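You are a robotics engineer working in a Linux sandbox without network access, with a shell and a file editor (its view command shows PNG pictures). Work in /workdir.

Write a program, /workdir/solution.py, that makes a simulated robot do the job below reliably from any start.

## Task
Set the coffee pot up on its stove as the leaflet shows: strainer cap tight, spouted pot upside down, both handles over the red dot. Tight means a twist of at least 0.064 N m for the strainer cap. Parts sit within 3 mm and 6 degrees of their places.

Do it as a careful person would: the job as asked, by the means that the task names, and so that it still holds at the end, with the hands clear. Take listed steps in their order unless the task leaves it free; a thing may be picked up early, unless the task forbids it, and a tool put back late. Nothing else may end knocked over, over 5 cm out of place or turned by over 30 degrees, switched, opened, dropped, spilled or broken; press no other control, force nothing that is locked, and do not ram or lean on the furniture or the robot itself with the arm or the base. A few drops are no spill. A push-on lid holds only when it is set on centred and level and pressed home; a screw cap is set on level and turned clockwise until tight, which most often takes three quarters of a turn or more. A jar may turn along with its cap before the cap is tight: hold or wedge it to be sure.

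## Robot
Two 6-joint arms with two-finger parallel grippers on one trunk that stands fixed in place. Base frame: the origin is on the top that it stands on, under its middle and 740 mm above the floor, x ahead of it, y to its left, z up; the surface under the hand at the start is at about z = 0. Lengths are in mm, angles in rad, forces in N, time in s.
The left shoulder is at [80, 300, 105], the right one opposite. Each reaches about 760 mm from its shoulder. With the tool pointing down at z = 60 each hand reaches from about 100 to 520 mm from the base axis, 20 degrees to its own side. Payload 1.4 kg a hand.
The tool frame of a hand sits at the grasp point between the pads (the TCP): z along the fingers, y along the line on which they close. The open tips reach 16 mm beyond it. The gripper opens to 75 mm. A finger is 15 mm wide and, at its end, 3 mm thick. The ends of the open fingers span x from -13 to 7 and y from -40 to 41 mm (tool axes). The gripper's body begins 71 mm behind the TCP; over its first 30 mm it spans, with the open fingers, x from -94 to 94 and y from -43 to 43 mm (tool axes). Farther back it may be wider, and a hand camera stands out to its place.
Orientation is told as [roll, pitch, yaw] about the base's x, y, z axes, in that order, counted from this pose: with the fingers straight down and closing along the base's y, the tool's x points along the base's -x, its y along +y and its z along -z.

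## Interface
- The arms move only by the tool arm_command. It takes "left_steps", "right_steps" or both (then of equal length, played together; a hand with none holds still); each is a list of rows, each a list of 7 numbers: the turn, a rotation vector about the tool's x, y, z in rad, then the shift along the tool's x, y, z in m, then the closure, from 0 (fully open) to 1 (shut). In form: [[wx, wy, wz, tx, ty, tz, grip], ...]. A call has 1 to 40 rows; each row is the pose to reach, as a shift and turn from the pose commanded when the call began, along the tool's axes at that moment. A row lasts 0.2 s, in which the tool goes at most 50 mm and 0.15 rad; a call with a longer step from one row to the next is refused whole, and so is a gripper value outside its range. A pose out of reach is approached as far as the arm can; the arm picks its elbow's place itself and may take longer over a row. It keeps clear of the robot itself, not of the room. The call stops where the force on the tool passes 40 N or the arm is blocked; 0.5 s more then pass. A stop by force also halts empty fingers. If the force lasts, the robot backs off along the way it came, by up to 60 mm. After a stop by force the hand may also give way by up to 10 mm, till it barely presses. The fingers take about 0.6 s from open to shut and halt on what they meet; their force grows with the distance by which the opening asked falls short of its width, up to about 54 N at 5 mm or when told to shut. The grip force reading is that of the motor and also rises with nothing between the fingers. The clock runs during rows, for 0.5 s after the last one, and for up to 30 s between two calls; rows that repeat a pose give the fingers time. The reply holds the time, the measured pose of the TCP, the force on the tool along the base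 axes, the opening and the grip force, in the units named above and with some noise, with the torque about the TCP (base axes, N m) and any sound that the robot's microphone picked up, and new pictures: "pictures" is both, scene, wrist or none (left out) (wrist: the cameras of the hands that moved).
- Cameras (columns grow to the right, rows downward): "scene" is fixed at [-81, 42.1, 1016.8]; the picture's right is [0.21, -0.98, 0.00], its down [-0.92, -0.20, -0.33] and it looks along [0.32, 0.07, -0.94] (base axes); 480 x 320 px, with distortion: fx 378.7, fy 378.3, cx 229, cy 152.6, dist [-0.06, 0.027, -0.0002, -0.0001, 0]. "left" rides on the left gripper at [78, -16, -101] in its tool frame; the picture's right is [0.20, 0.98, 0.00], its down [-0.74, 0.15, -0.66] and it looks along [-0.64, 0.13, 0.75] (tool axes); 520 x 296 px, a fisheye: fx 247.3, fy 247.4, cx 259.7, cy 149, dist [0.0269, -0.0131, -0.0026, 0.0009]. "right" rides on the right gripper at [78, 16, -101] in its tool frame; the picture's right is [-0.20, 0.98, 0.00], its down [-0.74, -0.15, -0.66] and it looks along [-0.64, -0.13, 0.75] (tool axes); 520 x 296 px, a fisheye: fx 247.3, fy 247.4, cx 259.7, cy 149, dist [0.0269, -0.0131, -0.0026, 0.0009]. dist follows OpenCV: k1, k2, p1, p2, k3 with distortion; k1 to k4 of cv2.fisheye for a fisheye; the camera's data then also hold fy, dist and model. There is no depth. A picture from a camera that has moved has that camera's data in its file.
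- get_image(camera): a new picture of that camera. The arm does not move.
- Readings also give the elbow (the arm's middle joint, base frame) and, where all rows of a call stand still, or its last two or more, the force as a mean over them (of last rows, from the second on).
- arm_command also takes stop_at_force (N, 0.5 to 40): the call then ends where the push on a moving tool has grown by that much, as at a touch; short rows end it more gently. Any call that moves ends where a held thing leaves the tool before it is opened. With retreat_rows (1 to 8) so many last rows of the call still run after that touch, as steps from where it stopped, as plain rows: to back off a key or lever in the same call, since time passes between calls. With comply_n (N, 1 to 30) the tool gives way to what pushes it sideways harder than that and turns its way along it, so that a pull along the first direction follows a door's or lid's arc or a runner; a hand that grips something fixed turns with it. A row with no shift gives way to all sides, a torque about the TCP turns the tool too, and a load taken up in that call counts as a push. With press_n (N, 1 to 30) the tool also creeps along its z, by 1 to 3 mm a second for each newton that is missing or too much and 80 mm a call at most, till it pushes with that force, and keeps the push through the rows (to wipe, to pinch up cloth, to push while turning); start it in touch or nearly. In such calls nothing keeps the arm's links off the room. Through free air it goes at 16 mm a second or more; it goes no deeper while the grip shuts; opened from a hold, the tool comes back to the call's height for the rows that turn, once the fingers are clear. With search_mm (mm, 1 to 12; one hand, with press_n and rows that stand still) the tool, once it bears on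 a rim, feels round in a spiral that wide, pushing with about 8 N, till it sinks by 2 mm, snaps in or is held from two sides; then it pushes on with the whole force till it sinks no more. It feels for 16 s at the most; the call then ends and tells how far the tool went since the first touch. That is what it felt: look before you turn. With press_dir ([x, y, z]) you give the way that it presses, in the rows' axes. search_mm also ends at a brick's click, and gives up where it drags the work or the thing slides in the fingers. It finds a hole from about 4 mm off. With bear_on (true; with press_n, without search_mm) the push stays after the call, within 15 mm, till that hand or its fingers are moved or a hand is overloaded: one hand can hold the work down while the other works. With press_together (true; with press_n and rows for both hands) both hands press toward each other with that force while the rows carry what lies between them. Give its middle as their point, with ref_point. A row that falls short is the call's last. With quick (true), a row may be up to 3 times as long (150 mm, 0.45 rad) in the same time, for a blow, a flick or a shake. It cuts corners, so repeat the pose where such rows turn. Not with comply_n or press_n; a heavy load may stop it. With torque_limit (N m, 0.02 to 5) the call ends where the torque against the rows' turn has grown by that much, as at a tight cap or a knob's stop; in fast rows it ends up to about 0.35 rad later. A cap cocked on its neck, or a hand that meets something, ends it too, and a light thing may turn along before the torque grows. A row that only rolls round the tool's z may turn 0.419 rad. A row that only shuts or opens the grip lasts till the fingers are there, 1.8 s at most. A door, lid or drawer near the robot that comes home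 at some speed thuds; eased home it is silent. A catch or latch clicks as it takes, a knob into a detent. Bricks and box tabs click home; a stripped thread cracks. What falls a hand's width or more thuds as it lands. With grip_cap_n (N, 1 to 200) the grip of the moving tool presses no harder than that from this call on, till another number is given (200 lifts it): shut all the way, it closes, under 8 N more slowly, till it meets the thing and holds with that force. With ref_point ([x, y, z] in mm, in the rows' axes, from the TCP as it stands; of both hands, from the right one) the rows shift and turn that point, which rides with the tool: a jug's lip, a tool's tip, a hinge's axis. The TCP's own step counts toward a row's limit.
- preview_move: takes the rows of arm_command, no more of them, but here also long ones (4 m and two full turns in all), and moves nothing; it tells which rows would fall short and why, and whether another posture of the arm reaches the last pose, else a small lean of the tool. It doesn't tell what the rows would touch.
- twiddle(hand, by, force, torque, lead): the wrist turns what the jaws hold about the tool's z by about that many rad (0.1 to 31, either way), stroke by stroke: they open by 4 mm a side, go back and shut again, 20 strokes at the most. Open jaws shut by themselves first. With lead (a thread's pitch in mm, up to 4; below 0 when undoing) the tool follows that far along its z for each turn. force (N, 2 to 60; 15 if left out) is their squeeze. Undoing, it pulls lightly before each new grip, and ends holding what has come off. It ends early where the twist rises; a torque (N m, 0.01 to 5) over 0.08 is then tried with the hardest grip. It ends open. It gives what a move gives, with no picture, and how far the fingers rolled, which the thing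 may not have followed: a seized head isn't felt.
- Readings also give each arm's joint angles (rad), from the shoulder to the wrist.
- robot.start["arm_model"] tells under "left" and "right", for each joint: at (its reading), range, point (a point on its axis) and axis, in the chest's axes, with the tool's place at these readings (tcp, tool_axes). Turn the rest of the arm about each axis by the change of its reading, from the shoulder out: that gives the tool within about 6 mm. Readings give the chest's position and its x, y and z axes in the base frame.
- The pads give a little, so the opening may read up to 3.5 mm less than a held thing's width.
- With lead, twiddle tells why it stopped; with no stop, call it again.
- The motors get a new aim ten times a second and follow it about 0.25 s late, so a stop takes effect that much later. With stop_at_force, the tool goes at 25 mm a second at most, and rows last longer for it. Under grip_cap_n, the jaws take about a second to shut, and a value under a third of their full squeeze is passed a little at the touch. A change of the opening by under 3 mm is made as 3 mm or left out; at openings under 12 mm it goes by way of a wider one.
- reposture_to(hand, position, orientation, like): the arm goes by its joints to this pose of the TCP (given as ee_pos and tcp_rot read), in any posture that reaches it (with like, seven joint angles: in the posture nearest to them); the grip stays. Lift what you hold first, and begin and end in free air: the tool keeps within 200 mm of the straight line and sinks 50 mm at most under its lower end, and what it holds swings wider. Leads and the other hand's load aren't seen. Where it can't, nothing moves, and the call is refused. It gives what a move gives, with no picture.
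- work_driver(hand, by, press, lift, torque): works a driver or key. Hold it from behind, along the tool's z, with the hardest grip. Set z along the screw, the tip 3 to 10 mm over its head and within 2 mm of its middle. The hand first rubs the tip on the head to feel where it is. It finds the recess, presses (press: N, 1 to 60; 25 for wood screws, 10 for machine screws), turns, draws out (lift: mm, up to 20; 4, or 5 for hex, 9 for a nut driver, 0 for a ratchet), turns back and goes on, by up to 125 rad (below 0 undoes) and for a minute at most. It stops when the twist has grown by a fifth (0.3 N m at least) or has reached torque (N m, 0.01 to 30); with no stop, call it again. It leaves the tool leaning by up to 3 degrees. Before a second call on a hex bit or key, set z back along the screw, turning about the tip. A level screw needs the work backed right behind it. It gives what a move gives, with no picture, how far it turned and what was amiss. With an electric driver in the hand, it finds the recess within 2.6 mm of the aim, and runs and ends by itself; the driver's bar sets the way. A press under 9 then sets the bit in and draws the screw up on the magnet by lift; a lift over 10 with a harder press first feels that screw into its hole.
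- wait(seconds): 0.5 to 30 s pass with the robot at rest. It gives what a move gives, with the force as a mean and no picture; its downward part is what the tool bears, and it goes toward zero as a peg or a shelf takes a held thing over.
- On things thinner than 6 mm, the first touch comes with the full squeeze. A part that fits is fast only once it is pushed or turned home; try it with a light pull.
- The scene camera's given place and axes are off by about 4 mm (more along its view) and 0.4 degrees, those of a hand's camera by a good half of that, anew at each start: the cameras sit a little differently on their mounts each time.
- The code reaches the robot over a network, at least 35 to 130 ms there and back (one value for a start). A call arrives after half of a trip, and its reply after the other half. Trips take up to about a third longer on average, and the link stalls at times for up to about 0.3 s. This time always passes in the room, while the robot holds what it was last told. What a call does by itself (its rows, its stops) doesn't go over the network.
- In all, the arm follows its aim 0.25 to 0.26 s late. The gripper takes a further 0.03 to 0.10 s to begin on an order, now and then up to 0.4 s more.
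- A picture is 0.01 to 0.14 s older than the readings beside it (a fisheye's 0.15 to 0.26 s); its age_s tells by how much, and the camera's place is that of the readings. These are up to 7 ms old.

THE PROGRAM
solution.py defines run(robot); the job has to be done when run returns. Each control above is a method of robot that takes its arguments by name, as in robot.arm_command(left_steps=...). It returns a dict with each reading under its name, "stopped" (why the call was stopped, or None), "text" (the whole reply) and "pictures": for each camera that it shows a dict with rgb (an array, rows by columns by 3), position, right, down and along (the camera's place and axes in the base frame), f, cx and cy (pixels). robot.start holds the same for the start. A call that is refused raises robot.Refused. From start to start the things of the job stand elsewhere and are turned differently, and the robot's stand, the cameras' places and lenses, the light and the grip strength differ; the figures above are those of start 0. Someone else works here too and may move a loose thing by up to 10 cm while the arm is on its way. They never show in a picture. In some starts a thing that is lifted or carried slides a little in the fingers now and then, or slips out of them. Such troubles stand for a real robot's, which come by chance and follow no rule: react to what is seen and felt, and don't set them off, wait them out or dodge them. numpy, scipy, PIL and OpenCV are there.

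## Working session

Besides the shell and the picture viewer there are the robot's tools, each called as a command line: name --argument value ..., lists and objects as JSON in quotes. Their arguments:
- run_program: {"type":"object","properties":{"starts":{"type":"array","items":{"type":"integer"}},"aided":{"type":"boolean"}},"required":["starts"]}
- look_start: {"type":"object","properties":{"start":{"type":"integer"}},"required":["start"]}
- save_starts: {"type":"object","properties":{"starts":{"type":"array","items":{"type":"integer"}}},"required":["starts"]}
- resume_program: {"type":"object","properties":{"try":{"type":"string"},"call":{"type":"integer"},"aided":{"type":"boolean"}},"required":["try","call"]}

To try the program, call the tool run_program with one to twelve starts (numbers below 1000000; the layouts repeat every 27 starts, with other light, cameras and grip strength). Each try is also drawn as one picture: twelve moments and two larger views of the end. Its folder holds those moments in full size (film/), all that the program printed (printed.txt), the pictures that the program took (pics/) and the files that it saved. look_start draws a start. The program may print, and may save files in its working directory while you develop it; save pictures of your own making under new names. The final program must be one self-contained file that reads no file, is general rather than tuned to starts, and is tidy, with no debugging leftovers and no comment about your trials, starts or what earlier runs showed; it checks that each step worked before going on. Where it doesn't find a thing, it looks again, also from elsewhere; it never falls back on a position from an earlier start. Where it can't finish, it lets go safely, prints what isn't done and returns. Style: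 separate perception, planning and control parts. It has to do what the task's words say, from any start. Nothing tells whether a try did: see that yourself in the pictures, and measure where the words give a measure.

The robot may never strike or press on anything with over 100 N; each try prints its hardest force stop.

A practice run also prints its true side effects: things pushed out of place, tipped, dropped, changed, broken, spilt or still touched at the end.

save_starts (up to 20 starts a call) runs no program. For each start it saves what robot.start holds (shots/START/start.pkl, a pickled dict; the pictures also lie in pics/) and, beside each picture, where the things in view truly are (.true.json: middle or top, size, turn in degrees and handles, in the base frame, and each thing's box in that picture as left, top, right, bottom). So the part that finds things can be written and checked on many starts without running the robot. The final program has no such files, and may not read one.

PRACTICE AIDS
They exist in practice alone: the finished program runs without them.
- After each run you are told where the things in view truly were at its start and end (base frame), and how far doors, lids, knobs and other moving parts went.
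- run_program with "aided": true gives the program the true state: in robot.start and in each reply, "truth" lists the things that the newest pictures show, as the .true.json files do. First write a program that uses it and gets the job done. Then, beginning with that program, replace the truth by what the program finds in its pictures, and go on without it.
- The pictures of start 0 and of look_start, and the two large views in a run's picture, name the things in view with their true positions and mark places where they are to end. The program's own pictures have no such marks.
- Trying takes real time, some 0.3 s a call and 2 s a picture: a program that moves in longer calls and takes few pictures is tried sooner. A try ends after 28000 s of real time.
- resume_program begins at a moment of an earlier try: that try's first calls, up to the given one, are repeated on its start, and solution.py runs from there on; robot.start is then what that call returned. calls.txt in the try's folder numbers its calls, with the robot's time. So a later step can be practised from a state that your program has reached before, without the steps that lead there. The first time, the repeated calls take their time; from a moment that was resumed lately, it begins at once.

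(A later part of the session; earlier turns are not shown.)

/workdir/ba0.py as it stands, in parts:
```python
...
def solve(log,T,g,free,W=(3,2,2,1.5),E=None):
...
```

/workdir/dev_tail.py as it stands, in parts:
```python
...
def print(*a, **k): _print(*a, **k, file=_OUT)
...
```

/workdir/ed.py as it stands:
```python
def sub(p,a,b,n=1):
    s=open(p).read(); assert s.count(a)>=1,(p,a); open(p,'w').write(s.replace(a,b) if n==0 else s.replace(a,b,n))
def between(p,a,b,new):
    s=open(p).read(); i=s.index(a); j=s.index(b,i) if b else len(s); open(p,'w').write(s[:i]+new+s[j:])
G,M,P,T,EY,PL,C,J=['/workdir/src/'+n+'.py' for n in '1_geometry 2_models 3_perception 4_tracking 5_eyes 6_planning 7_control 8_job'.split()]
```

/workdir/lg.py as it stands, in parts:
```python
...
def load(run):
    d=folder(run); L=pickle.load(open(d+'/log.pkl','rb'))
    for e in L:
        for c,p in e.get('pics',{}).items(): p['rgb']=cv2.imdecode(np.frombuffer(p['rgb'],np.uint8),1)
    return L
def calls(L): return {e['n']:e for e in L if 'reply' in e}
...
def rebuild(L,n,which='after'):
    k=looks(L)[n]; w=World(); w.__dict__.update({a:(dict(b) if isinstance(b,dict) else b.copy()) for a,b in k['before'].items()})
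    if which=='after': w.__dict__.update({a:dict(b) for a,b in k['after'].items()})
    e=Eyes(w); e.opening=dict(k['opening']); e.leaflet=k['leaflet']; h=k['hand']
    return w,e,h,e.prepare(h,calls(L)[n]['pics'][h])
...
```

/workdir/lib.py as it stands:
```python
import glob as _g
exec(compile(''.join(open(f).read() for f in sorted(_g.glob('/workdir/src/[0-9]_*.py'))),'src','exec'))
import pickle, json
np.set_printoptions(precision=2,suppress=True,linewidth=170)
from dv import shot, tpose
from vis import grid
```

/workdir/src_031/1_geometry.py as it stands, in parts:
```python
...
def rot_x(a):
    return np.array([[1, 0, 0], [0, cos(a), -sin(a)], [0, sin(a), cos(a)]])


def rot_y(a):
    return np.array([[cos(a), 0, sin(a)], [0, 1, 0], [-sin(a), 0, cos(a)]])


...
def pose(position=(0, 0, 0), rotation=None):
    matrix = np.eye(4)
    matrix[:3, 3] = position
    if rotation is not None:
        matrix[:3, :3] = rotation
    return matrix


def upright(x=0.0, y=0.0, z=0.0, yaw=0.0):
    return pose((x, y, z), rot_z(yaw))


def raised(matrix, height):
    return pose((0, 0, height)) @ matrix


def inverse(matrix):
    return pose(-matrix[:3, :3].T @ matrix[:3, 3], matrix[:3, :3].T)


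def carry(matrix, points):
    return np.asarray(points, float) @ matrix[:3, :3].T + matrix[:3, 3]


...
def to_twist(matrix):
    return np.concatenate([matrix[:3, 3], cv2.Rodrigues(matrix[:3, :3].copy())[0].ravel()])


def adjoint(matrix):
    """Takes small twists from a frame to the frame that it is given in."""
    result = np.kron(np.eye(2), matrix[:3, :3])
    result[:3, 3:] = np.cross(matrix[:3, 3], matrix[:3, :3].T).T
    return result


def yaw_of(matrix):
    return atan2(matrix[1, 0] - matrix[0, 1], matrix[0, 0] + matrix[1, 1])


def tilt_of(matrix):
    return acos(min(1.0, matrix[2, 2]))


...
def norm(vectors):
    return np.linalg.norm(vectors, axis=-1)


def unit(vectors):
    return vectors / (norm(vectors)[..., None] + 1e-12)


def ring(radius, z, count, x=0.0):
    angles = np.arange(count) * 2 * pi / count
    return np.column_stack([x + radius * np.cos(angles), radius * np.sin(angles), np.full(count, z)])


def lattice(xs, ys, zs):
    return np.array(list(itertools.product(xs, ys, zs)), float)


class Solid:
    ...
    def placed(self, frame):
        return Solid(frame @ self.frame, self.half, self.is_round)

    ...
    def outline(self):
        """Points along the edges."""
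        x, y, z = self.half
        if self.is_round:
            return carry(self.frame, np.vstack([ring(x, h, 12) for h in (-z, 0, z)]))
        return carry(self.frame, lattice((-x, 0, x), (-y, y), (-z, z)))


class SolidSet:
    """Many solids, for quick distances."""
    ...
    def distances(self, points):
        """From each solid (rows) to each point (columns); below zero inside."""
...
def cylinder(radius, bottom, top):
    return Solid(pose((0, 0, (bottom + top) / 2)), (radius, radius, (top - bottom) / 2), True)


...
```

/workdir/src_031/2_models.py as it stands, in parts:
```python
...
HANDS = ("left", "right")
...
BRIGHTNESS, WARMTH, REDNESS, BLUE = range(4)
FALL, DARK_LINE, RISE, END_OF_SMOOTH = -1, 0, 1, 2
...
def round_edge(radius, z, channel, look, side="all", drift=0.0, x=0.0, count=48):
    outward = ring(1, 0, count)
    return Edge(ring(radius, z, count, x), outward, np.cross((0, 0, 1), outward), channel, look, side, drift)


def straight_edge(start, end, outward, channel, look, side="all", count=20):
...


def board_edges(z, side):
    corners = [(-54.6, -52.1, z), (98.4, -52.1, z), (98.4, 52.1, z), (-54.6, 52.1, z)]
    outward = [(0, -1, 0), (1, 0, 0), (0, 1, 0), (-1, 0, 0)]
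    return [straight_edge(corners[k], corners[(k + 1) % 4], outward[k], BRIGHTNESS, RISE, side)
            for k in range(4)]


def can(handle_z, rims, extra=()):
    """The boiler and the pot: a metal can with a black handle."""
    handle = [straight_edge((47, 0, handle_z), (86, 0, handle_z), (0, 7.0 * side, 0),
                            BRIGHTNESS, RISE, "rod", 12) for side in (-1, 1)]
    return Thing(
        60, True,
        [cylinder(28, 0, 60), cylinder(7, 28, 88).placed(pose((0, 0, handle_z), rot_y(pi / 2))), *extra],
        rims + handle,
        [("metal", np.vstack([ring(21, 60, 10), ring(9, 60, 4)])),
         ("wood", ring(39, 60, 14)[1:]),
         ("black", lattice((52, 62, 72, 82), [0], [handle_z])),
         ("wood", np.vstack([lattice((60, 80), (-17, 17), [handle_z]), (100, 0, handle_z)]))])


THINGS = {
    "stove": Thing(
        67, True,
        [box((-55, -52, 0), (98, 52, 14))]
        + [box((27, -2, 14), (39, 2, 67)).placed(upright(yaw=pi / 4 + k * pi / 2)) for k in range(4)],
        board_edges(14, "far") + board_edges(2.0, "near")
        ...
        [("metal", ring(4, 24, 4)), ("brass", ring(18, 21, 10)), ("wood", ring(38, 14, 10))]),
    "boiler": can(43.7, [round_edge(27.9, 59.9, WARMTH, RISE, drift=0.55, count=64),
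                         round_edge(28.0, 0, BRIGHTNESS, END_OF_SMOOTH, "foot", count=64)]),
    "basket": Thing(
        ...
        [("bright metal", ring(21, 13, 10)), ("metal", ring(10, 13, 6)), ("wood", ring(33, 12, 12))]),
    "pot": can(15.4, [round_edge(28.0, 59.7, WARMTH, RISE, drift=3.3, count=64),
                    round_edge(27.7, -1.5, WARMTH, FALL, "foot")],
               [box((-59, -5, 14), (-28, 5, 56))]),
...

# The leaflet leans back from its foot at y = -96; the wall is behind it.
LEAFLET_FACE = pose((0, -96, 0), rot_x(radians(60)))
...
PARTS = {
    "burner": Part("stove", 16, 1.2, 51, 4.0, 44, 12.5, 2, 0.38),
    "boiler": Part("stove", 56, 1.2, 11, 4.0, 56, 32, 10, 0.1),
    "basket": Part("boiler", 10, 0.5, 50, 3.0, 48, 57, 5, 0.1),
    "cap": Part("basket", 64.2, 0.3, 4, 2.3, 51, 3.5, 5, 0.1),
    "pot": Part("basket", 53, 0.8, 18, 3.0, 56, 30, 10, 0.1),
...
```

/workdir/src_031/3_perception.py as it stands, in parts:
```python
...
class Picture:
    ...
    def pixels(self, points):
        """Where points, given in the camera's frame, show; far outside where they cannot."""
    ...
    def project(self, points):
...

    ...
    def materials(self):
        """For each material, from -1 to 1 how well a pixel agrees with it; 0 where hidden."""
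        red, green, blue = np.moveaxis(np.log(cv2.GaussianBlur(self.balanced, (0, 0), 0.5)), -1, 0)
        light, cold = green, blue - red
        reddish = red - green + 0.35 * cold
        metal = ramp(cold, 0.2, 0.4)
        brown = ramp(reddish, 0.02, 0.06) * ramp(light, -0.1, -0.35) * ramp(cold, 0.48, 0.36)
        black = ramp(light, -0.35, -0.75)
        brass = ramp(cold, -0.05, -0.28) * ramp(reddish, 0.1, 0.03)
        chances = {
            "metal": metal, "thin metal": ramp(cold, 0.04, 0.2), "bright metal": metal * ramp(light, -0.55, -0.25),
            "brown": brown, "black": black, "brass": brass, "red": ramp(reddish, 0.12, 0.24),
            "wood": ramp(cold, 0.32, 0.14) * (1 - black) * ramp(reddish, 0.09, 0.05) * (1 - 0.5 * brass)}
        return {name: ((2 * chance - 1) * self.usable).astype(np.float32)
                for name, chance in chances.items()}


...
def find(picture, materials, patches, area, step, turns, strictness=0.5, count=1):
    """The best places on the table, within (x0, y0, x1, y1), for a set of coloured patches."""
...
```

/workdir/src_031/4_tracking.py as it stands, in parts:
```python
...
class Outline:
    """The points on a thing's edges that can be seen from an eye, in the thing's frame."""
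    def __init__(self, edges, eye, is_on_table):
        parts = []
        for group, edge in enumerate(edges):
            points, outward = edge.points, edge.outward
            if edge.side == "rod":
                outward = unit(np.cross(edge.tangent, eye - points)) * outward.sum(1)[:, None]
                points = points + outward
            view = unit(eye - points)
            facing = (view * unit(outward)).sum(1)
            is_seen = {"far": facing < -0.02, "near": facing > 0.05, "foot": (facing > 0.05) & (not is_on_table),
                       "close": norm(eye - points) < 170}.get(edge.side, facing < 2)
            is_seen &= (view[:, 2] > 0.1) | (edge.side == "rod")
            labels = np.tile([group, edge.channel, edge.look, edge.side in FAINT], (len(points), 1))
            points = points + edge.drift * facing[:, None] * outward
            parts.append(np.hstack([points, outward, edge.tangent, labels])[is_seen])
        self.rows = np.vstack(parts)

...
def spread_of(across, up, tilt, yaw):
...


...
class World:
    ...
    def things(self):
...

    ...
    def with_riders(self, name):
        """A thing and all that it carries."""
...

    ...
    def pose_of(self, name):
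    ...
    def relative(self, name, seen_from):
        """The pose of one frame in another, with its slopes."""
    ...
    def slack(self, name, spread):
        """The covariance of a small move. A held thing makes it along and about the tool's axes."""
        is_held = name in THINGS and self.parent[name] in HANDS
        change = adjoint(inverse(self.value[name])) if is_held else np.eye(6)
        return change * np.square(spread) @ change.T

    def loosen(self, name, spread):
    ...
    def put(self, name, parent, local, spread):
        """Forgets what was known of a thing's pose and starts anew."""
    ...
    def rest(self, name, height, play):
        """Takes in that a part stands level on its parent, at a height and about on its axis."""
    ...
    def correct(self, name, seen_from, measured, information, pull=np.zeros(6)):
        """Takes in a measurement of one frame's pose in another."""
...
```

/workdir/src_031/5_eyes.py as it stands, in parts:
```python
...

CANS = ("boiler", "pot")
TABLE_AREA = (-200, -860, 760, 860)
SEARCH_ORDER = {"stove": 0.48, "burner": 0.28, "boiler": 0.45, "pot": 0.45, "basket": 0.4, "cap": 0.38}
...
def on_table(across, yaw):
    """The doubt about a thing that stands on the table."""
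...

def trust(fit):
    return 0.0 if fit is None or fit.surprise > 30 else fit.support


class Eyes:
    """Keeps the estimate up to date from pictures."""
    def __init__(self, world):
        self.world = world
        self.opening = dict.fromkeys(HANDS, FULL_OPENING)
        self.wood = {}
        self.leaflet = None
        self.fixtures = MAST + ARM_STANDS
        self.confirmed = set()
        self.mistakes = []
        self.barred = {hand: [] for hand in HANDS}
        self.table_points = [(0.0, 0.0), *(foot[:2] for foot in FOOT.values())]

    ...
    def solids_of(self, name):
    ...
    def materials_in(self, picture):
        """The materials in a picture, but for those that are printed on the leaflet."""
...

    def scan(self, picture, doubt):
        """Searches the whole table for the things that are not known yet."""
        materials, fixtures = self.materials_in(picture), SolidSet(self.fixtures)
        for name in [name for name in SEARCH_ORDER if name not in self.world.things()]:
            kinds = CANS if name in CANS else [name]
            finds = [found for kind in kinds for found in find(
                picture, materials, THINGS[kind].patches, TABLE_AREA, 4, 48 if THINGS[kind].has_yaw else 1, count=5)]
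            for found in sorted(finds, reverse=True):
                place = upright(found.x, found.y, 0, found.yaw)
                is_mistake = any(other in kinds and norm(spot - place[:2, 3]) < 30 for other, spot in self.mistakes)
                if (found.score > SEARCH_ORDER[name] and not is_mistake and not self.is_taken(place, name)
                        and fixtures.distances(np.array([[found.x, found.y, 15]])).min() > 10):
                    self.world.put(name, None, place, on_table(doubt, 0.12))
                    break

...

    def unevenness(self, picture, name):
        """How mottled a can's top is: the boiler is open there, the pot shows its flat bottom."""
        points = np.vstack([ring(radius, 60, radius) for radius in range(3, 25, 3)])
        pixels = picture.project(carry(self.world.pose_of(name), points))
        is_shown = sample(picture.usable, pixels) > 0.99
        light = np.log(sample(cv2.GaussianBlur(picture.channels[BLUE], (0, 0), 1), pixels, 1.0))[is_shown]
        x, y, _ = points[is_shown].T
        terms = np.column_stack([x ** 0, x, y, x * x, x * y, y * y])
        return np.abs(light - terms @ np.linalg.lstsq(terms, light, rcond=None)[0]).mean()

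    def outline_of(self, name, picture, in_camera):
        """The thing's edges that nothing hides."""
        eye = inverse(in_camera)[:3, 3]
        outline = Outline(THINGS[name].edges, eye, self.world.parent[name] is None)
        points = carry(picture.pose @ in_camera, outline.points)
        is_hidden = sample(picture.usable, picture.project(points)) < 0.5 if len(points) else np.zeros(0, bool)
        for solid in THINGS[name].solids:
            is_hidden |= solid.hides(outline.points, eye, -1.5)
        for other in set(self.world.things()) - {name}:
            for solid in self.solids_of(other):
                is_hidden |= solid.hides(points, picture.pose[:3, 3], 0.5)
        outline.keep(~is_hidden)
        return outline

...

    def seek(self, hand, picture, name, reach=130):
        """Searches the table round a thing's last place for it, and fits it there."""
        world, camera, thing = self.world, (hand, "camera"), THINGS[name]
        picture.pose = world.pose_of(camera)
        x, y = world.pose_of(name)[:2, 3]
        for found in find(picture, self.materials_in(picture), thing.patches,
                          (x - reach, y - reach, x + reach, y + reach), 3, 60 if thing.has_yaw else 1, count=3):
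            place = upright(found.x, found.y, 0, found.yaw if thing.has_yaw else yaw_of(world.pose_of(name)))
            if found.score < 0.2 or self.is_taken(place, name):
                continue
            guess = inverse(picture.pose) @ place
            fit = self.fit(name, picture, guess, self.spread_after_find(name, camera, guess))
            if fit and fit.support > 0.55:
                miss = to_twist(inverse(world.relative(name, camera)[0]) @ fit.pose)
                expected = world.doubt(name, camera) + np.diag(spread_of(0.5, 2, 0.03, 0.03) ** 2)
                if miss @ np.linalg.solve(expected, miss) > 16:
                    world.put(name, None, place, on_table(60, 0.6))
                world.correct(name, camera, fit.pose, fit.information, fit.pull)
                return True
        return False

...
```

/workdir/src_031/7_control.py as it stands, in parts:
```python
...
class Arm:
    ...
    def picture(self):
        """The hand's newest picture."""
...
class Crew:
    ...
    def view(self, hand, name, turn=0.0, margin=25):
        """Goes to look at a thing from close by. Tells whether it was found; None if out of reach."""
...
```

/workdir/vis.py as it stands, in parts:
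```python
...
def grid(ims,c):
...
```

View /workdir/v/a.png

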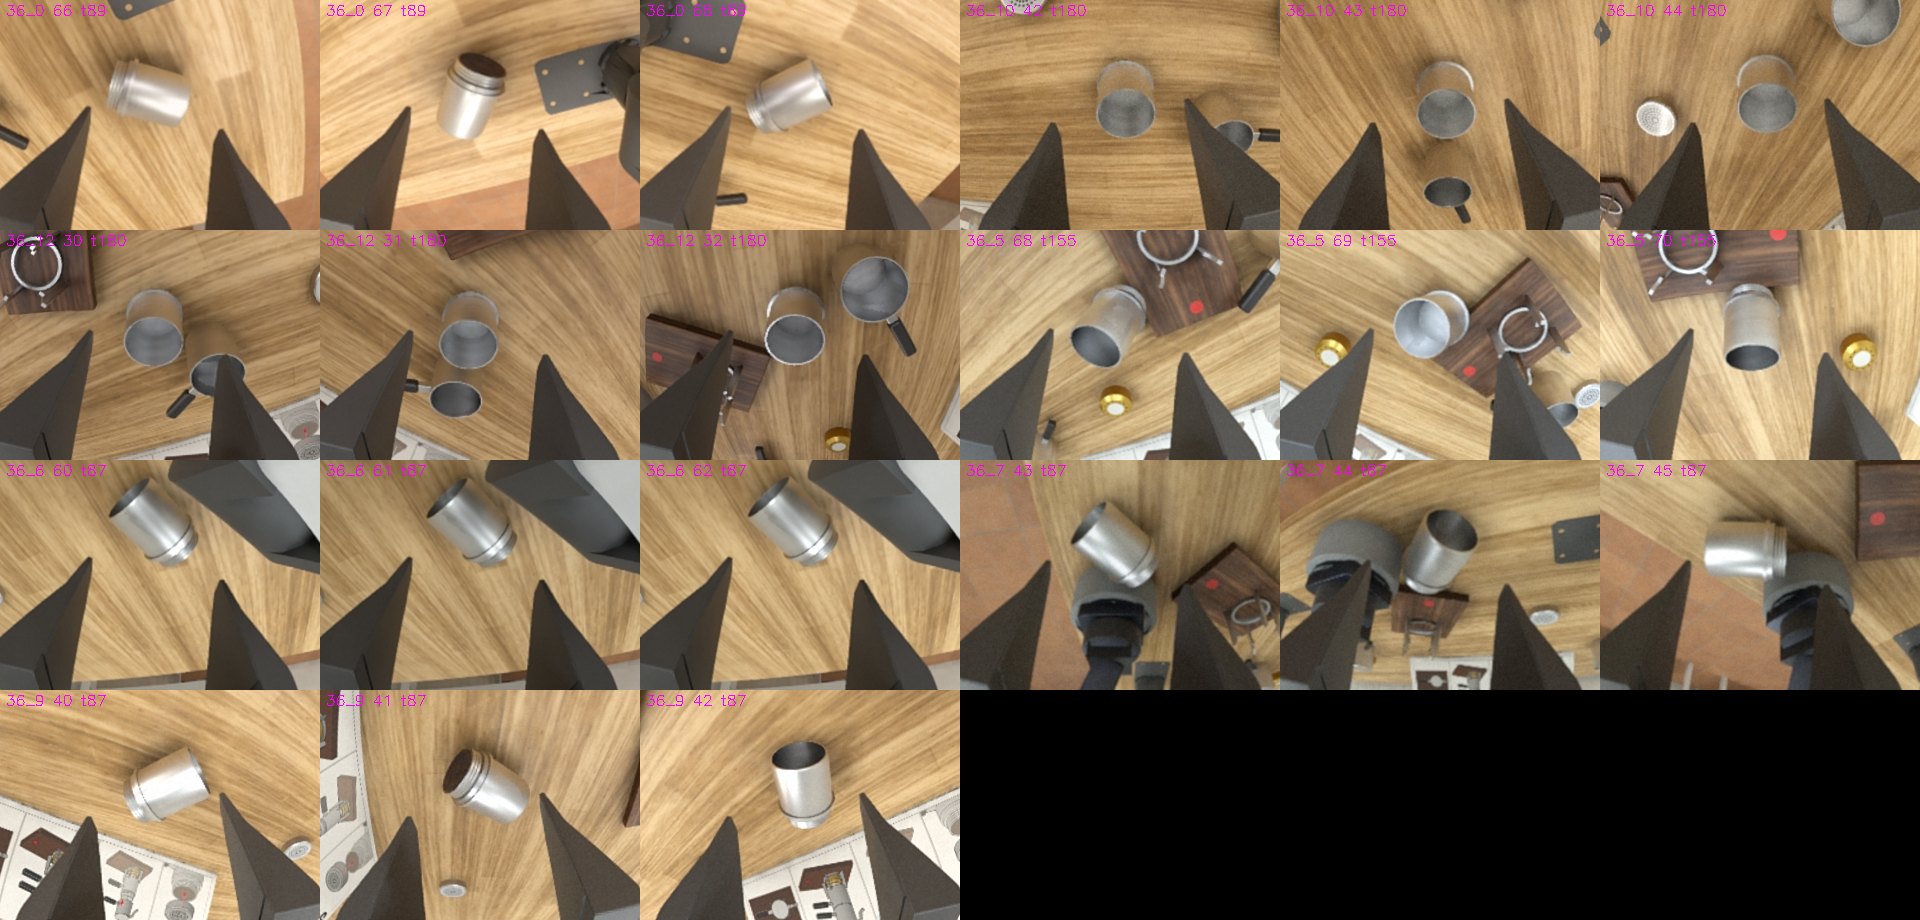

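View /workdir/v/b.png

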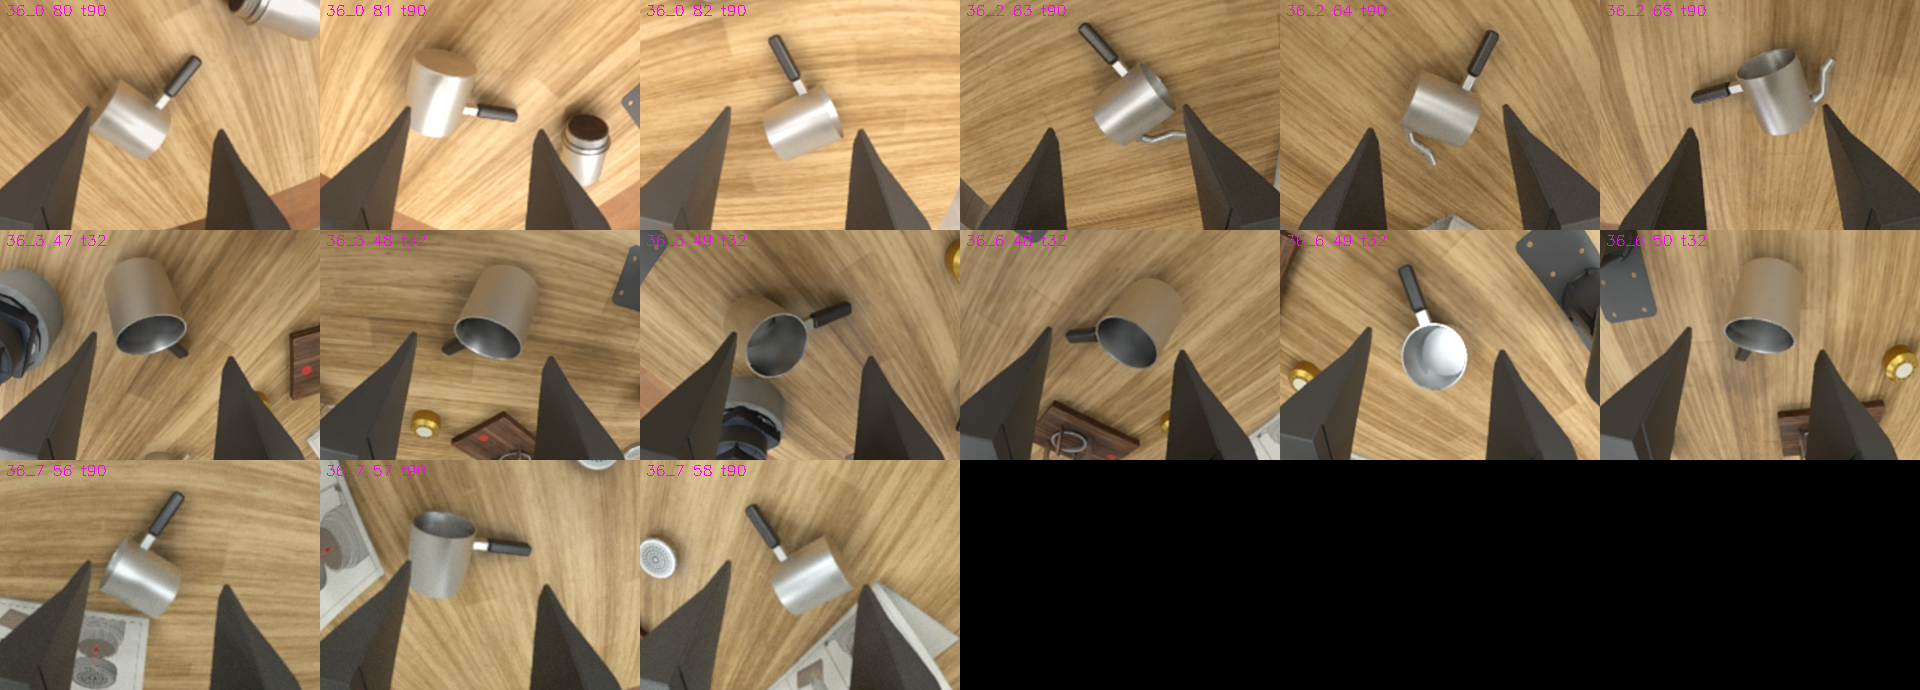

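```bash
cd /workdir && cat > fall.py <<'E'
from lg import *
def views(pattern='036_*'):
    for d in sorted(glob.glob('runs/'+pattern)):
        run='%d_%s'%(int(d[5:8]),d.split('start')[1]); L=load(run)
        for e in L:
            if e['call']=='fallen view':
                t=[t for t in calls(L)[e['n']]['reply']['truth'] if e['name'] in t['name']]
                yield run,L,e['n'],e['name'],(t[0] if t else e['truth'])
E
python3 - <<'E'
from fall import *
ims=[]
for run,L,n,name,t in views():
    if (run,n) in [('36_9',40),('36_9',41),('36_0',66),('36_7',56),('36_2',65),('36_10',43),('36_6',60),('36_7',57)]:
        w,e,h,p=rebuild(L,n); u=p.project(np.array([t['centre']]))[0].astype(int)
        x0,y0=max(u[0]-75,0),max(u[1]-60,0)
        rgb=calls(L)[n]['pics'][h]['rgb'][y0:y0+120,x0:x0+150,::-1]
        wm=np.clip(p.channels[WARMTH][y0:y0+120,x0:x0+150]*2.5+40,0,255).astype(np.uint8)
        ims+= [cv2.resize(a,None,fx=3,fy=3,interpolation=cv2.INTER_CUBIC) for a in (rgb,np.dstack([wm]*3))]
cv2.imwrite('v/a.png',grid(ims,4))
E
```

```text
(no output)
```

View /workdir/v/a.png

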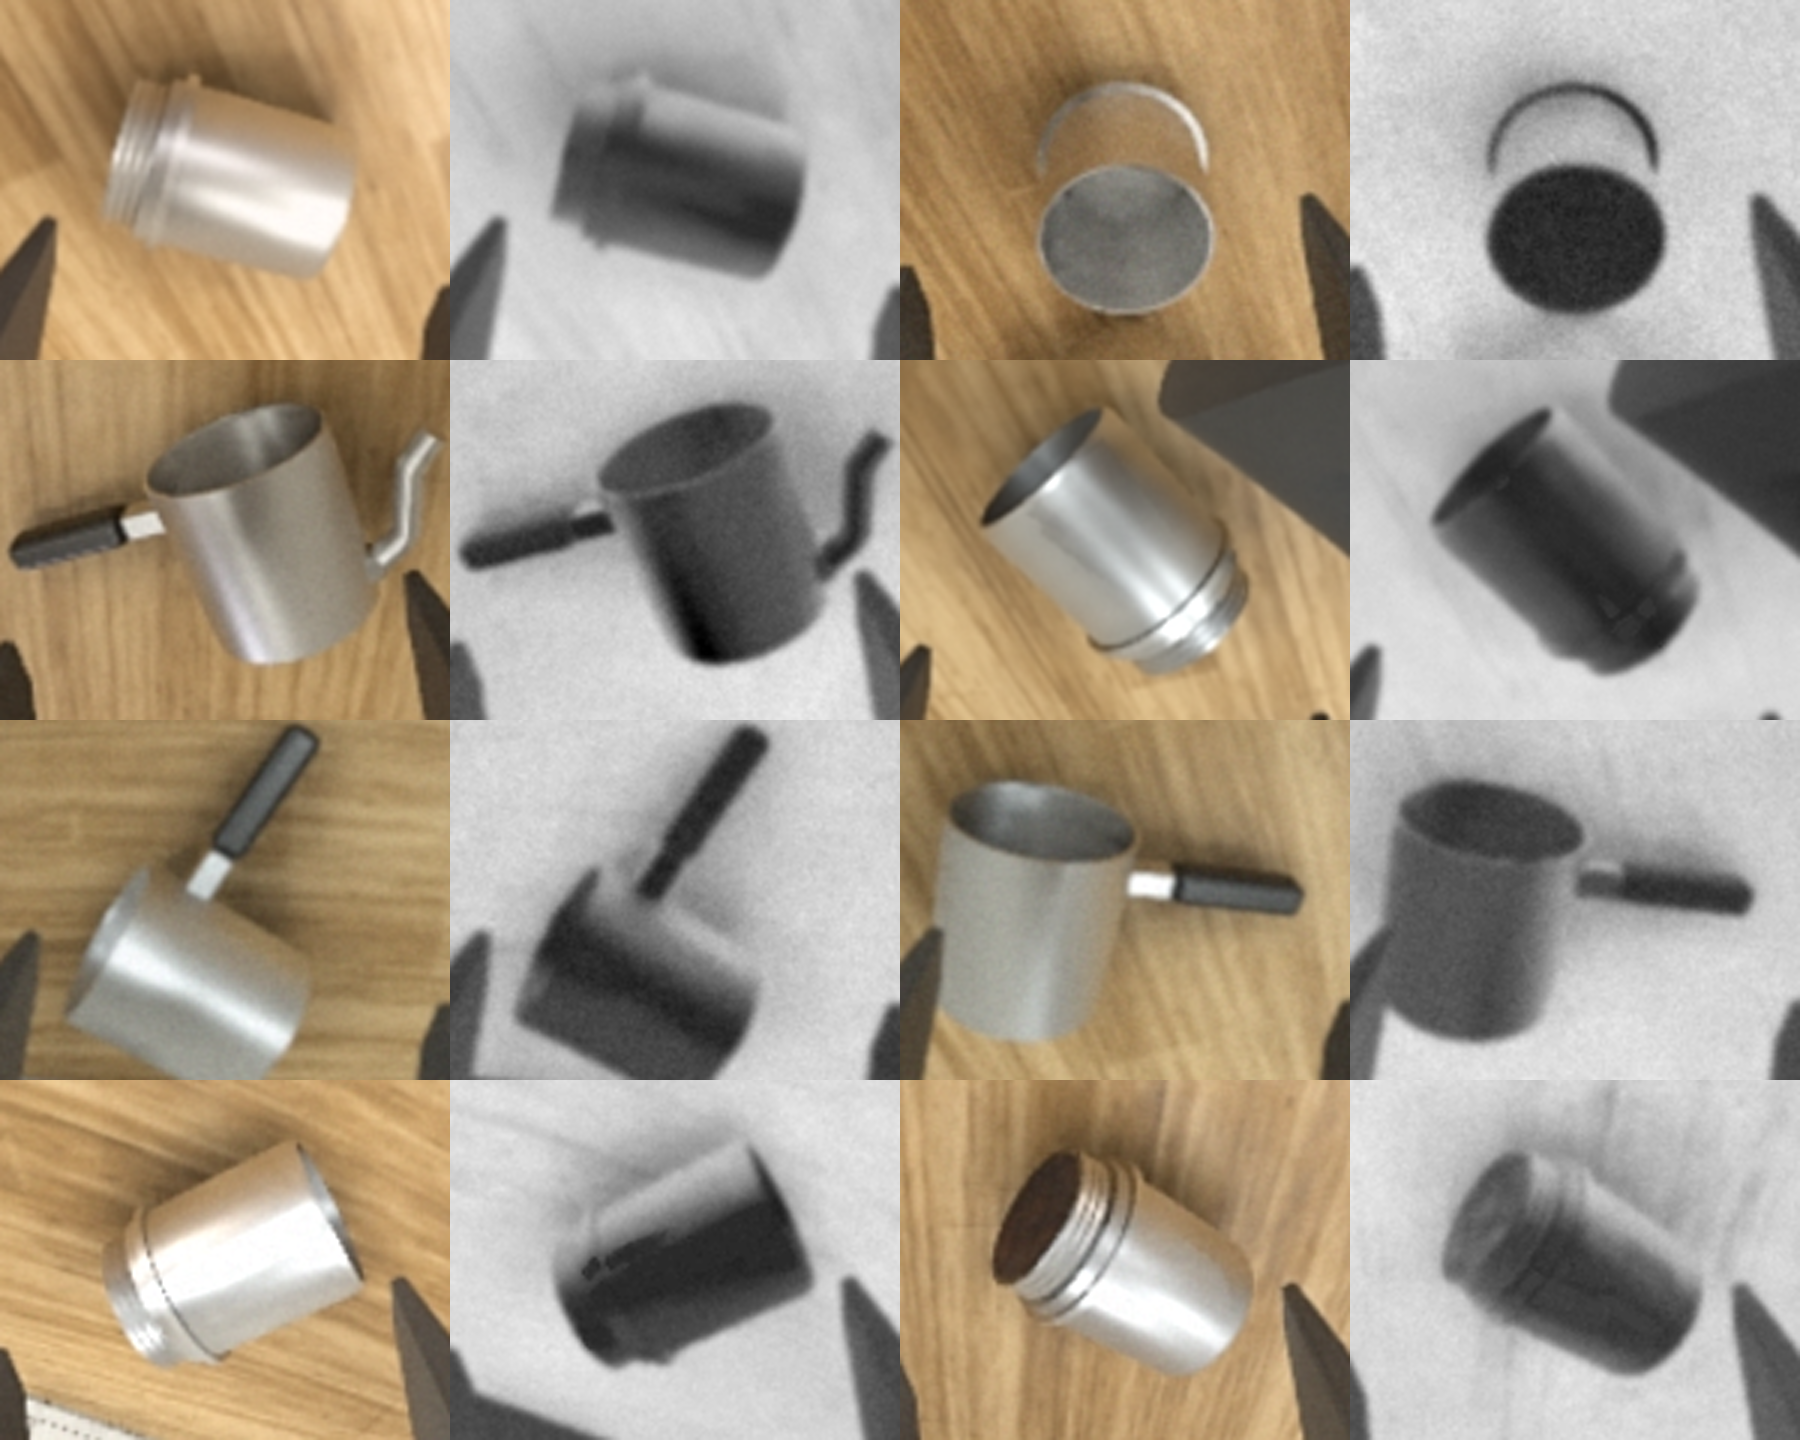

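```bash
cd /workdir && cp -r src src_032 && python3 - <<'E'
from ed import *
# ---- models
sub(M,'''def board_edges(z, side):''','''def sides(radius, start, end, channel, count=12):
    """The two lines that bound a rod, from wherever it is seen."""
    return [straight_edge(start, end, (0, radius * side, 0), channel, RISE, "rod", count) for side in (-1, 1)]


def corner(radius, z, end):
    """The rim at the lower (-1) or upper (1) end of a metal cylinder, from wherever it is seen."""
    edge = round_edge(radius, z, WARMTH, RISE, "corner")
    return edge._replace(outward=edge.outward + (0, 0, end))


def board_edges(z, side):''')
sub(M,'''    handle = [straight_edge((47, 0, handle_z), (86, 0, handle_z), (0, 7.0 * side, 0),
                            BRIGHTNESS, RISE, "rod", 12) for side in (-1, 1)]
''','')
sub(M,"        rims + handle,\n","        rims + sides(7.0, (47, 0, handle_z), (86, 0, handle_z), BRIGHTNESS),\n")
sub(M,'''"boiler": can(43.7, [round_edge(27.9, 59.9, WARMTH, RISE, drift=0.55, count=64),
                         round_edge(28.0, 0, BRIGHTNESS, END_OF_SMOOTH, "foot", count=64)]),''',
'''"boiler": can(HANDLE_HEIGHT["boiler"], [round_edge(27.9, 59.9, WARMTH, RISE, drift=0.55, count=64),
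                                            round_edge(28.0, 0, BRIGHTNESS, END_OF_SMOOTH, "foot", count=64)]),''')
sub(M,'''"pot": can(15.4, [round_edge(28.0, 59.7, WARMTH, RISE, drift=3.3, count=64),
                    round_edge(27.7, -1.5, WARMTH, FALL, "foot")],''',
'''"pot": can(HANDLE_HEIGHT["pot"], [round_edge(28.0, 59.7, WARMTH, RISE, drift=3.3, count=64),
                                      round_edge(27.7, -1.5, WARMTH, FALL, "foot")],''')
sub(M,'THINGS = {\n','HANDLE_HEIGHT = {"boiler": 43.7, "pot": 15.4}\nCANS = tuple(HANDLE_HEIGHT)\nTHINGS = {\n')
sub(EY,'CANS = ("boiler", "pot")\n','')
sub(M,'''# The leaflet leans back''','''# A way in which a thing rests on the table: its pose over the spot, and what shows of it then.
Posture = namedtuple("Posture", "rest edges patches")


def resting(name, rotation):
    """The pose of a thing, turned so, with its middle over the origin and its lowest point on the table."""
    turned = pose(rotation=rotation) @ upright(z=-THINGS[name].height / 2)
    return raised(turned, -min(solid.placed(turned).outline()[:, 2].min() for solid in THINGS[name].solids))


def lying_can(name, side):
    """A can on its side, with the end of its handle on the table."""
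    z = HANDLE_HEIGHT[name]
    return Posture(
        resting(name, rot_y(0.235) @ rot_x(side * pi / 2)),
        [corner(27.8, 0, -1), corner(27.8, 60, 1), *sides(27.8, (0, 0, 0), (0, 0, 60), WARMTH, 16),
         *sides(7.0, (47, 0, z), (86, 0, z), WARMTH)],
        [("metal", lattice((-10, 0, 10), [0], (16, 30, 44))), ("black", lattice((52, 62, 72, 82), [0], [z])),
         ("ground", np.vstack([lattice((60, 80), [0], (z - 17, z + 17)), lattice((-15, 15), [0], (-20, 80))]))])


def lying_basket(tilt):
    return Posture(
        resting("basket", rot_x(tilt)),
        [corner(25, 0, -1), corner(22.8, 68, 1), *sides(25.2, (0, 0, 0), (0, 0, 48), WARMTH, 14),
         *sides(28, (0, 0, 49), (0, 0, 53), WARMTH, 2), *sides(23.8, (0, 0, 55), (0, 0, 67), WARMTH, 4)],
        [("metal", lattice((-9, 0, 9), [0], (12, 25, 38, 50))),
         ("ground", np.vstack([lattice((-42, 42), [0], (8, 34, 60)), lattice((-12, 12), [0], (-18, 86))]))])


POSTURES = {name: [Posture(np.eye(4), thing.edges, thing.patches)] for name, thing in THINGS.items()}
POSTURES["boiler"] += [POSTURES["boiler"][0]._replace(rest=resting("boiler", rot_y(radians(32)))),
                       lying_can("boiler", -1), lying_can("boiler", 1)]
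POSTURES["pot"] += [lying_can("pot", -1), lying_can("pot", 1)]
POSTURES["basket"] += [
    lying_basket(radians(87)), lying_basket(radians(111)),
    Posture(resting("basket", rot_x(pi)), [corner(25, 0, -1), corner(28.1, 49.5, -1)],
            [("metal", np.vstack([ring(17, 0, 8), ring(6, 0, 3)])), ("ground", ring(37, 0, 12))])]


def posture_of(name, place):
    return min(POSTURES[name], key=lambda posture: abs(tilt_of(posture.rest) - tilt_of(place)))


# The leaflet leans back''')
sub(G,'return acos(min(1.0, matrix[2, 2]))','return acos(np.clip(matrix[2, 2], -1, 1))')
# ---- perception
sub(P,'''(1 - 0.5 * brass)}
''','''(1 - 0.5 * brass)}
        chances["ground"] = np.maximum(chances["wood"], brown)
''')
sub(T,'''is_seen &= (view[:, 2] > 0.1) | (edge.side == "rod")''','''is_seen &= (view[:, 2] > 0.1) | (edge.side in ("rod", "corner"))''')
sub(T,'''        """The covariance of a small move. A held thing makes it along and about the tool's axes."""
        is_held = name in THINGS and self.parent[name] in HANDS
        change = adjoint(inverse(self.value[name])) if is_held else np.eye(6)
        return change * np.square(spread) @ change.T
''','''        """The covariance of a small move: by the tool's axes for a held thing, by the table's for a loose one."""
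        axes = np.eye(4)
        if name in THINGS and self.parent[name] in HANDS:
            axes = inverse(self.value[name])
        elif name in THINGS and self.parent[name] is None:
            axes = pose(rotation=self.value[name][:3, :3].T)
        return covariance_in(axes, np.diag(np.square(spread)))
''')
sub(G,'''def yaw_of(matrix):''','''def covariance_in(matrix, covariance):
    """Takes the covariance of small twists from a frame to the frame that it is given in."""
    return adjoint(matrix) @ covariance @ adjoint(matrix).T


def yaw_of(matrix):''')
E
grep -n "yaw_of\|level(" src/5_eyes.py src/8_job.py src/6_planning.py | wc -l
```

```text
15
```

```bash
cd /workdir && python3 - <<'E'
from ed import *
sub(P,'''        chances["ground"] = np.maximum(chances["wood"], brown)
''','')
sub(M,'"ground"','"wood"',0)
sub(EY,'''def trust(fit):''','''# A part that has fallen lies flat on the table, or on or against something low.
FLAT, PROPPED = on_table(60, 0.6), spread_of(60, 8, 0.2, 0.6)


def trust(fit):''')
sub(EY,'''        self.confirmed = set()
''','''        self.confirmed, self.fallen = set(), set()
''')
between(EY,'    def scan(self, picture, doubt):','    def unevenness','''    def finds(self, picture, materials, name, area, step, count):
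        """Where the colours tell of a thing within an area: scores, spots on the table, and postures."""
        postures = POSTURES[name] if name in self.fallen else POSTURES[name][:1]
        if name in self.fallen:
            materials = dict(materials, wood=np.maximum(materials["wood"], materials["brown"]))
        for posture in postures:
            patches = [(material, carry(posture.rest, points).round(1)) for material, points in posture.patches]
            turns = 180 // step if THINGS[name].has_yaw or is_lying(posture.rest) else 1
            for found in find(picture, materials, patches, area, step, turns, count=count):
                spot = upright(found.x, found.y, 0, found.yaw)
                if not self.is_taken(spot, name):
                    yield found.score, spot, posture

    def scan(self, picture, doubt, strictness=1.0):
        """Searches the whole table for the things that are not known yet."""
        materials, fixtures = self.materials_in(picture), SolidSet(self.fixtures)
        for name in [name for name in SEARCH_ORDER if name not in self.world.things()]:
            kinds = CANS if name in CANS and name not in self.fallen else [name]
            finds = [found for kind in kinds for found in self.finds(picture, materials, kind, TABLE_AREA, 4, 5)]
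            for score, spot, posture in sorted(finds, key=lambda found: -found[0]):
                is_mistake = any(other in kinds and norm(wrong - spot[:2, 3]) < 30 for other, wrong in self.mistakes)
                if (score > strictness * SEARCH_ORDER[name] and not is_mistake
                        and fixtures.distances(carry(spot, [(0, 0, 30)])).min() > 10):
                    self.world.put(name, None, spot @ posture.rest, on_table(doubt, 0.12))
                    break

    def lose(self, name):
        """Takes in that a thing is not where it was. A part may have fallen."""
        self.confirmed.discard(name)
        self.fallen |= {name} & set(PARTS)
        self.mistakes = []

    def forget(self, name):
        """Gives up a thing's place. It is not taken to be there again."""
        place = middle_of(name, self.world.pose_of(name))
        for lost in self.world.with_riders(name):
            if lost in self.confirmed:
                self.lose(lost)
            del self.world.parent[lost]
        self.mistakes.append((name, place[:2]))

''')
sub(EY,'Outline(THINGS[name].edges, eye,','Outline(posture_of(name, picture.pose @ in_camera).edges, eye,')
between(EY,'    def seek(self, hand',None,'''    def guesses(self, picture, name, reach=130):
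        """Places round a thing's last one at which it may be: each with its posture, and the doubt about it."""
        last = self.world.pose_of(name)
        x, y, _ = middle_of(name, last)
        area = (x - reach, y - reach, x + reach, y + reach)
        for score, spot, posture in self.finds(picture, self.materials_in(picture), name, area, 3, 3):
            if THINGS[name].has_yaw:
                turns = [0]
            else:
                turns = np.arange(12) * pi / 6 if is_lying(posture.rest) else [yaw_of(last)]
            if score > 0.2:
                for turn, doubt in itertools.product(turns, (FLAT, PROPPED) if name in self.fallen else [FLAT]):
                    yield spot @ upright(yaw=turn) @ posture.rest, posture, doubt

    def seek(self, hand, picture, name):
        """Searches the table round a thing's last place for it, and fits it there."""
        world, camera, fits = self.world, (hand, "camera"), []
        picture.pose = world.pose_of(camera)
        for place, posture, doubt in self.guesses(picture, name):
            guess = inverse(picture.pose) @ place
            fit = self.fit(name, picture, guess, self.spread_after_find(name, camera, guess, posture, doubt))
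            if fit and fit.support > 0.55:
                fits.append((fit.support - 0.15 * (doubt is PROPPED), fit, place, doubt))
        if fits:
            _, fit, place, doubt = max(fits, key=lambda entry: entry[0])
            miss = to_twist(inverse(world.relative(name, camera)[0]) @ fit.pose)
            expected = world.doubt(name, camera) + np.diag(spread_of(0.5, 2, 0.03, 0.03) ** 2)
            if miss @ np.linalg.solve(expected, miss) > 16:
                world.put(name, None, place, doubt)
            world.correct(name, camera, fit.pose, fit.information, fit.pull)
        return bool(fits)

    def is_taken(self, spot, name):
        """Whether another thing is known to be over a spot. A fallen part may lie on the stove's board."""
        solids = [solid for other in self.world.things() if other != name and self.world.parent[other] is None
                  for solid in self.solids_of(other)]
        if name in self.fallen and "stove" in self.world.things():
            solids[0] = cylinder(28, 0, 67).placed(self.world.pose_of("stove"))
        return bool(solids) and SolidSet(solids).distances(carry(spot, [(0, 0, 10)])).min() < 12

    def spread_after_find(self, name, camera, guess, posture, doubt):
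        """What stays of a doubt once it is known where in the picture a thing shows, and about how it is turned."""
        shown = pose(posture.patches[0][1].mean(0))
        ray, up = unit(inverse(guess @ shown)[:3, 3]), posture.rest[2, :3]
        across = (np.eye(3) - np.outer(ray, ray)) @ adjoint(inverse(shown))[:3]
        information = across.T @ across / 3 ** 2
        information[3:, 3:] += np.outer(up, up) / (0.08 if THINGS[name].has_yaw else 0.16) ** 2
        spread = (covariance_in(inverse(guess), self.world.doubt(camera, None))
                  + covariance_in(inverse(posture.rest), np.diag(doubt ** 2)))
        return np.linalg.solve(np.eye(6) + spread @ information, spread)
''')
sub(M,'''def posture_of(name, place):''','''def middle_of(name, place):
    return carry(place, (0, 0, THINGS[name].height / 2))


def is_lying(place):
    return abs(place[2, 2]) < 0.7


def posture_of(name, place):''')
E
cat > t_fall.py <<'E'
from fall import *
import time
ims=[]
for run,L,n,name,t in views(sys.argv[1] if len(sys.argv)>1 else '036_*'):
    w,e,h,p=rebuild(L,n); e.fallen={name}; c=np.array(t['centre'])
    w.put(name,None,upright(c[0]+20,c[1]-20),on_table(40,1))
    res=[]; f0=Eyes.fit
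    def spy(s,nm,pic,g,sp):
        f=f0(s,nm,pic,g,sp)
        if f: P=pic.pose@f.pose; res.append((f.support,len(f.slopes),P,sp))
        return f
    Eyes.fit=spy; t0=time.time(); ok=e.seek(h,p,name); Eyes.fit=f0
    P=w.pose_of(name); off={'boiler':30,'pot':14.5}.get(name,0)
    got=carry(P,(off,0,THINGS[name].height/2))
    same=[r[0] for r in res if r[2][:3,2]@P[:3,2]>0.9]; other=[r[0] for r in res if r[2][:3,2]@P[:3,2]<0.5]
    print(run,n,name,'true tilt',t['tilt'],ok,'err',(got-c).round(0),'tilt %.0f'%np.degrees(tilt_of(P)),'axis %.0f'%np.degrees(atan2(P[1,2],P[0,2])),'best %.2f other %.2f'%(max(same,default=0),max(other,default=0)),'fits',len(res),'%.1fs'%(time.time()-t0))
    im=cv2.resize(calls(L)[n]['pics'][h]['rgb'][...,::-1],None,fx=2,fy=2,interpolation=cv2.INTER_CUBIC).copy()
    p.pose=w.pose_of((h,'camera')); g=w.relative(name,(h,'camera'))[0]; o=e.outline_of(name,p,g)
    for u in p.pixels(carry(g,o.points)): cv2.circle(im,tuple(int(x) for x in ((u+.5)*2-.5)*8),8,(0,255,0) if ok else (0,0,255),-1,cv2.LINE_AA,3)
    u=(p.project(c[None])[0]*2).astype(int); x0,y0=np.clip(u[0]-130,0,780),np.clip(u[1]-110,0,372)
    im=im[y0:y0+220,x0:x0+260].copy(); cv2.putText(im,f'{run} {n}',(5,15),0,.5,(255,0,255),1); ims.append(im)
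cv2.imwrite('v/a.png',grid(ims,7))
E
python3 t_fall.py
```

```text
36_0 66 basket true tilt 89 True err [-43. -97.  -0.] tilt 87 axis -1 best 0.64 other 0.73 fits 148 2.1s
36_0 67 basket true tilt 89 True err [ -7. -99.  12.] tilt 94 axis 91 best 0.78 other 0.71 fits 148 2.3s
36_0 68 basket true tilt 89 True err [-48. -92.  -4.] tilt 115 axis -180 best 0.85 other 0.80 fits 148 2.2s
36_0 80 boiler true tilt 90 False err [ 50. -20.   9.] tilt 0 axis 0 best 0.35 other 0.46 fits 10 0.3s
36_0 81 boiler true tilt 90 False err [ 50. -20.   9.] tilt 0 axis 0 best 0.42 other 0.45 fits 20 0.4s
36_0 82 boiler true tilt 90 False err [ 50. -20.   9.] tilt 0 axis 0 best 0.34 other 0.51 fits 8 0.2s
36_10 42 basket true tilt 180 True err [ -42. -120.    5.] tilt 161 axis 147 best 1.00 other 0.58 fits 100 1.4s
36_10 43 basket true tilt 180 True err [ 0.  2. -0.] tilt 180 axis -56 best 0.96 other 0.76 fits 100 1.5s
36_10 44 basket true tilt 180 True err [-0.  2. -2.] tilt 178 axis 158 best 0.96 other 0.42 fits 100 1.6s
36_12 30 basket true tilt 180 True err [ 3. -1. -0.] tilt 180 axis 151 best 0.92 other 0.56 fits 50 0.9s
36_12 31 basket true tilt 180 True err [ 3.  0. -2.] tilt 178 axis -138 best 0.94 other 0.48 fits 98 1.4s
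36_12 32 basket true tilt 180 True err [2. 0. 0.] tilt 180 axis 65 best 0.91 other 0.46 fits 102 1.7s
36_2 63 pot true tilt 90 True err [ 0. -0. -1.] tilt 90 axis -68 best 0.58 other 0.57 fits 6 0.2s
36_2 64 pot true tilt 90 False err [ 34. -20.   5.] tilt 0 axis 0 best 0.48 other 0.48 fits 6 0.2s
36_2 65 pot true tilt 90 True err [-0. -2. -5.] tilt 91 axis -68 best 0.56 other 0.45 fits 8 0.2s
36_3 47 boiler true tilt 32 True err [1. 4. 1.] tilt 32 axis -33 best 0.82 other 0.32 fits 16 0.4s
36_3 48 boiler true tilt 32 True err [ 1.  5. -2.] tilt 32 axis -32 best 0.97 other 0.24 fits 20 0.4s
36_3 49 boiler true tilt 32 True err [1. 5. 1.] tilt 32 axis -32 best 1.00 other 0.42 fits 18 0.4s
36_5 68 basket true tilt 155 True err [-1. -2. -2.] tilt 153 axis 84 best 0.59 other 0.44 fits 122 2.0s
36_5 69 basket true tilt 155 True err [ 1. -2. -7.] tilt 157 axis 81 best 0.84 other 0.50 fits 124 1.8s
36_5 70 basket true tilt 155 False err [ 20. -20.  -6.] tilt 0 axis 0 best 0.18 other 0.51 fits 148 2.5s
36_6 48 boiler true tilt 32 True err [3. 1. 1.] tilt 32 axis -113 best 1.00 other 0.21 fits 22 0.4s
36_6 49 boiler true tilt 32 True err [ 2. -1.  1.] tilt 32 axis -113 best 0.98 other 0.47 fits 18 0.4s
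36_6 50 boiler true tilt 32 True err [4. 1. 1.] tilt 32 axis -113 best 0.99 other 0.30 fits 24 0.5s
36_6 60 basket true tilt 87 True err [-83. -14.   8.] tilt 71 axis 32 best 1.00 other 1.00 fits 146 2.5s
36_6 61 basket true tilt 87 True err [-74. -25.   7.] tilt 111 axis -147 best 1.00 other 0.93 fits 146 2.5s
36_6 62 basket true tilt 87 True err [-76. -23.   4.] tilt 109 axis -147 best 1.00 other 0.95 fits 146 2.6s
36_7 43 basket true tilt 87 True err [-22. -63.   7.] tilt 111 axis -106 best 0.69 other 0.74 fits 148 2.7s
36_7 44 basket true tilt 87 True err [ 100. -148.  -44.] tilt 101 axis -49 best 0.84 other 0.74 fits 152 2.5s
36_7 45 basket true tilt 87 True err [ -60. -147.    7.] tilt 91 axis -44 best 0.78 other 0.69 fits 152 2.5s
36_7 56 boiler true tilt 90 True err [ 5.  2. -6.] tilt 88 axis -124 best 0.58 other 0.41 fits 10 0.3s
36_7 57 boiler true tilt 90 True err [ 5.  4. -1.] tilt 90 axis -122 best 0.60 other 0.56 fits 10 0.3s
36_7 58 boiler true tilt 90 True err [-140. -146.    9.] tilt 0 axis 159 best 0.58 other 0.44 fits 10 0.3s
36_9 40 basket true tilt 87 True err [-2.  1.  1.] tilt 87 axis -34 best 0.60 other 0.48 fits 146 2.5s
36_9 41 basket true tilt 87 False err [ 20. -20.   7.] tilt 0 axis 0 best 0.00 other 0.54 fits 124 2.0s
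36_9 42 basket true tilt 87 True err [ 24. -16.  -4.] tilt 128 axis -40 best 0.75 other 0.64 fits 146 2.6s
```

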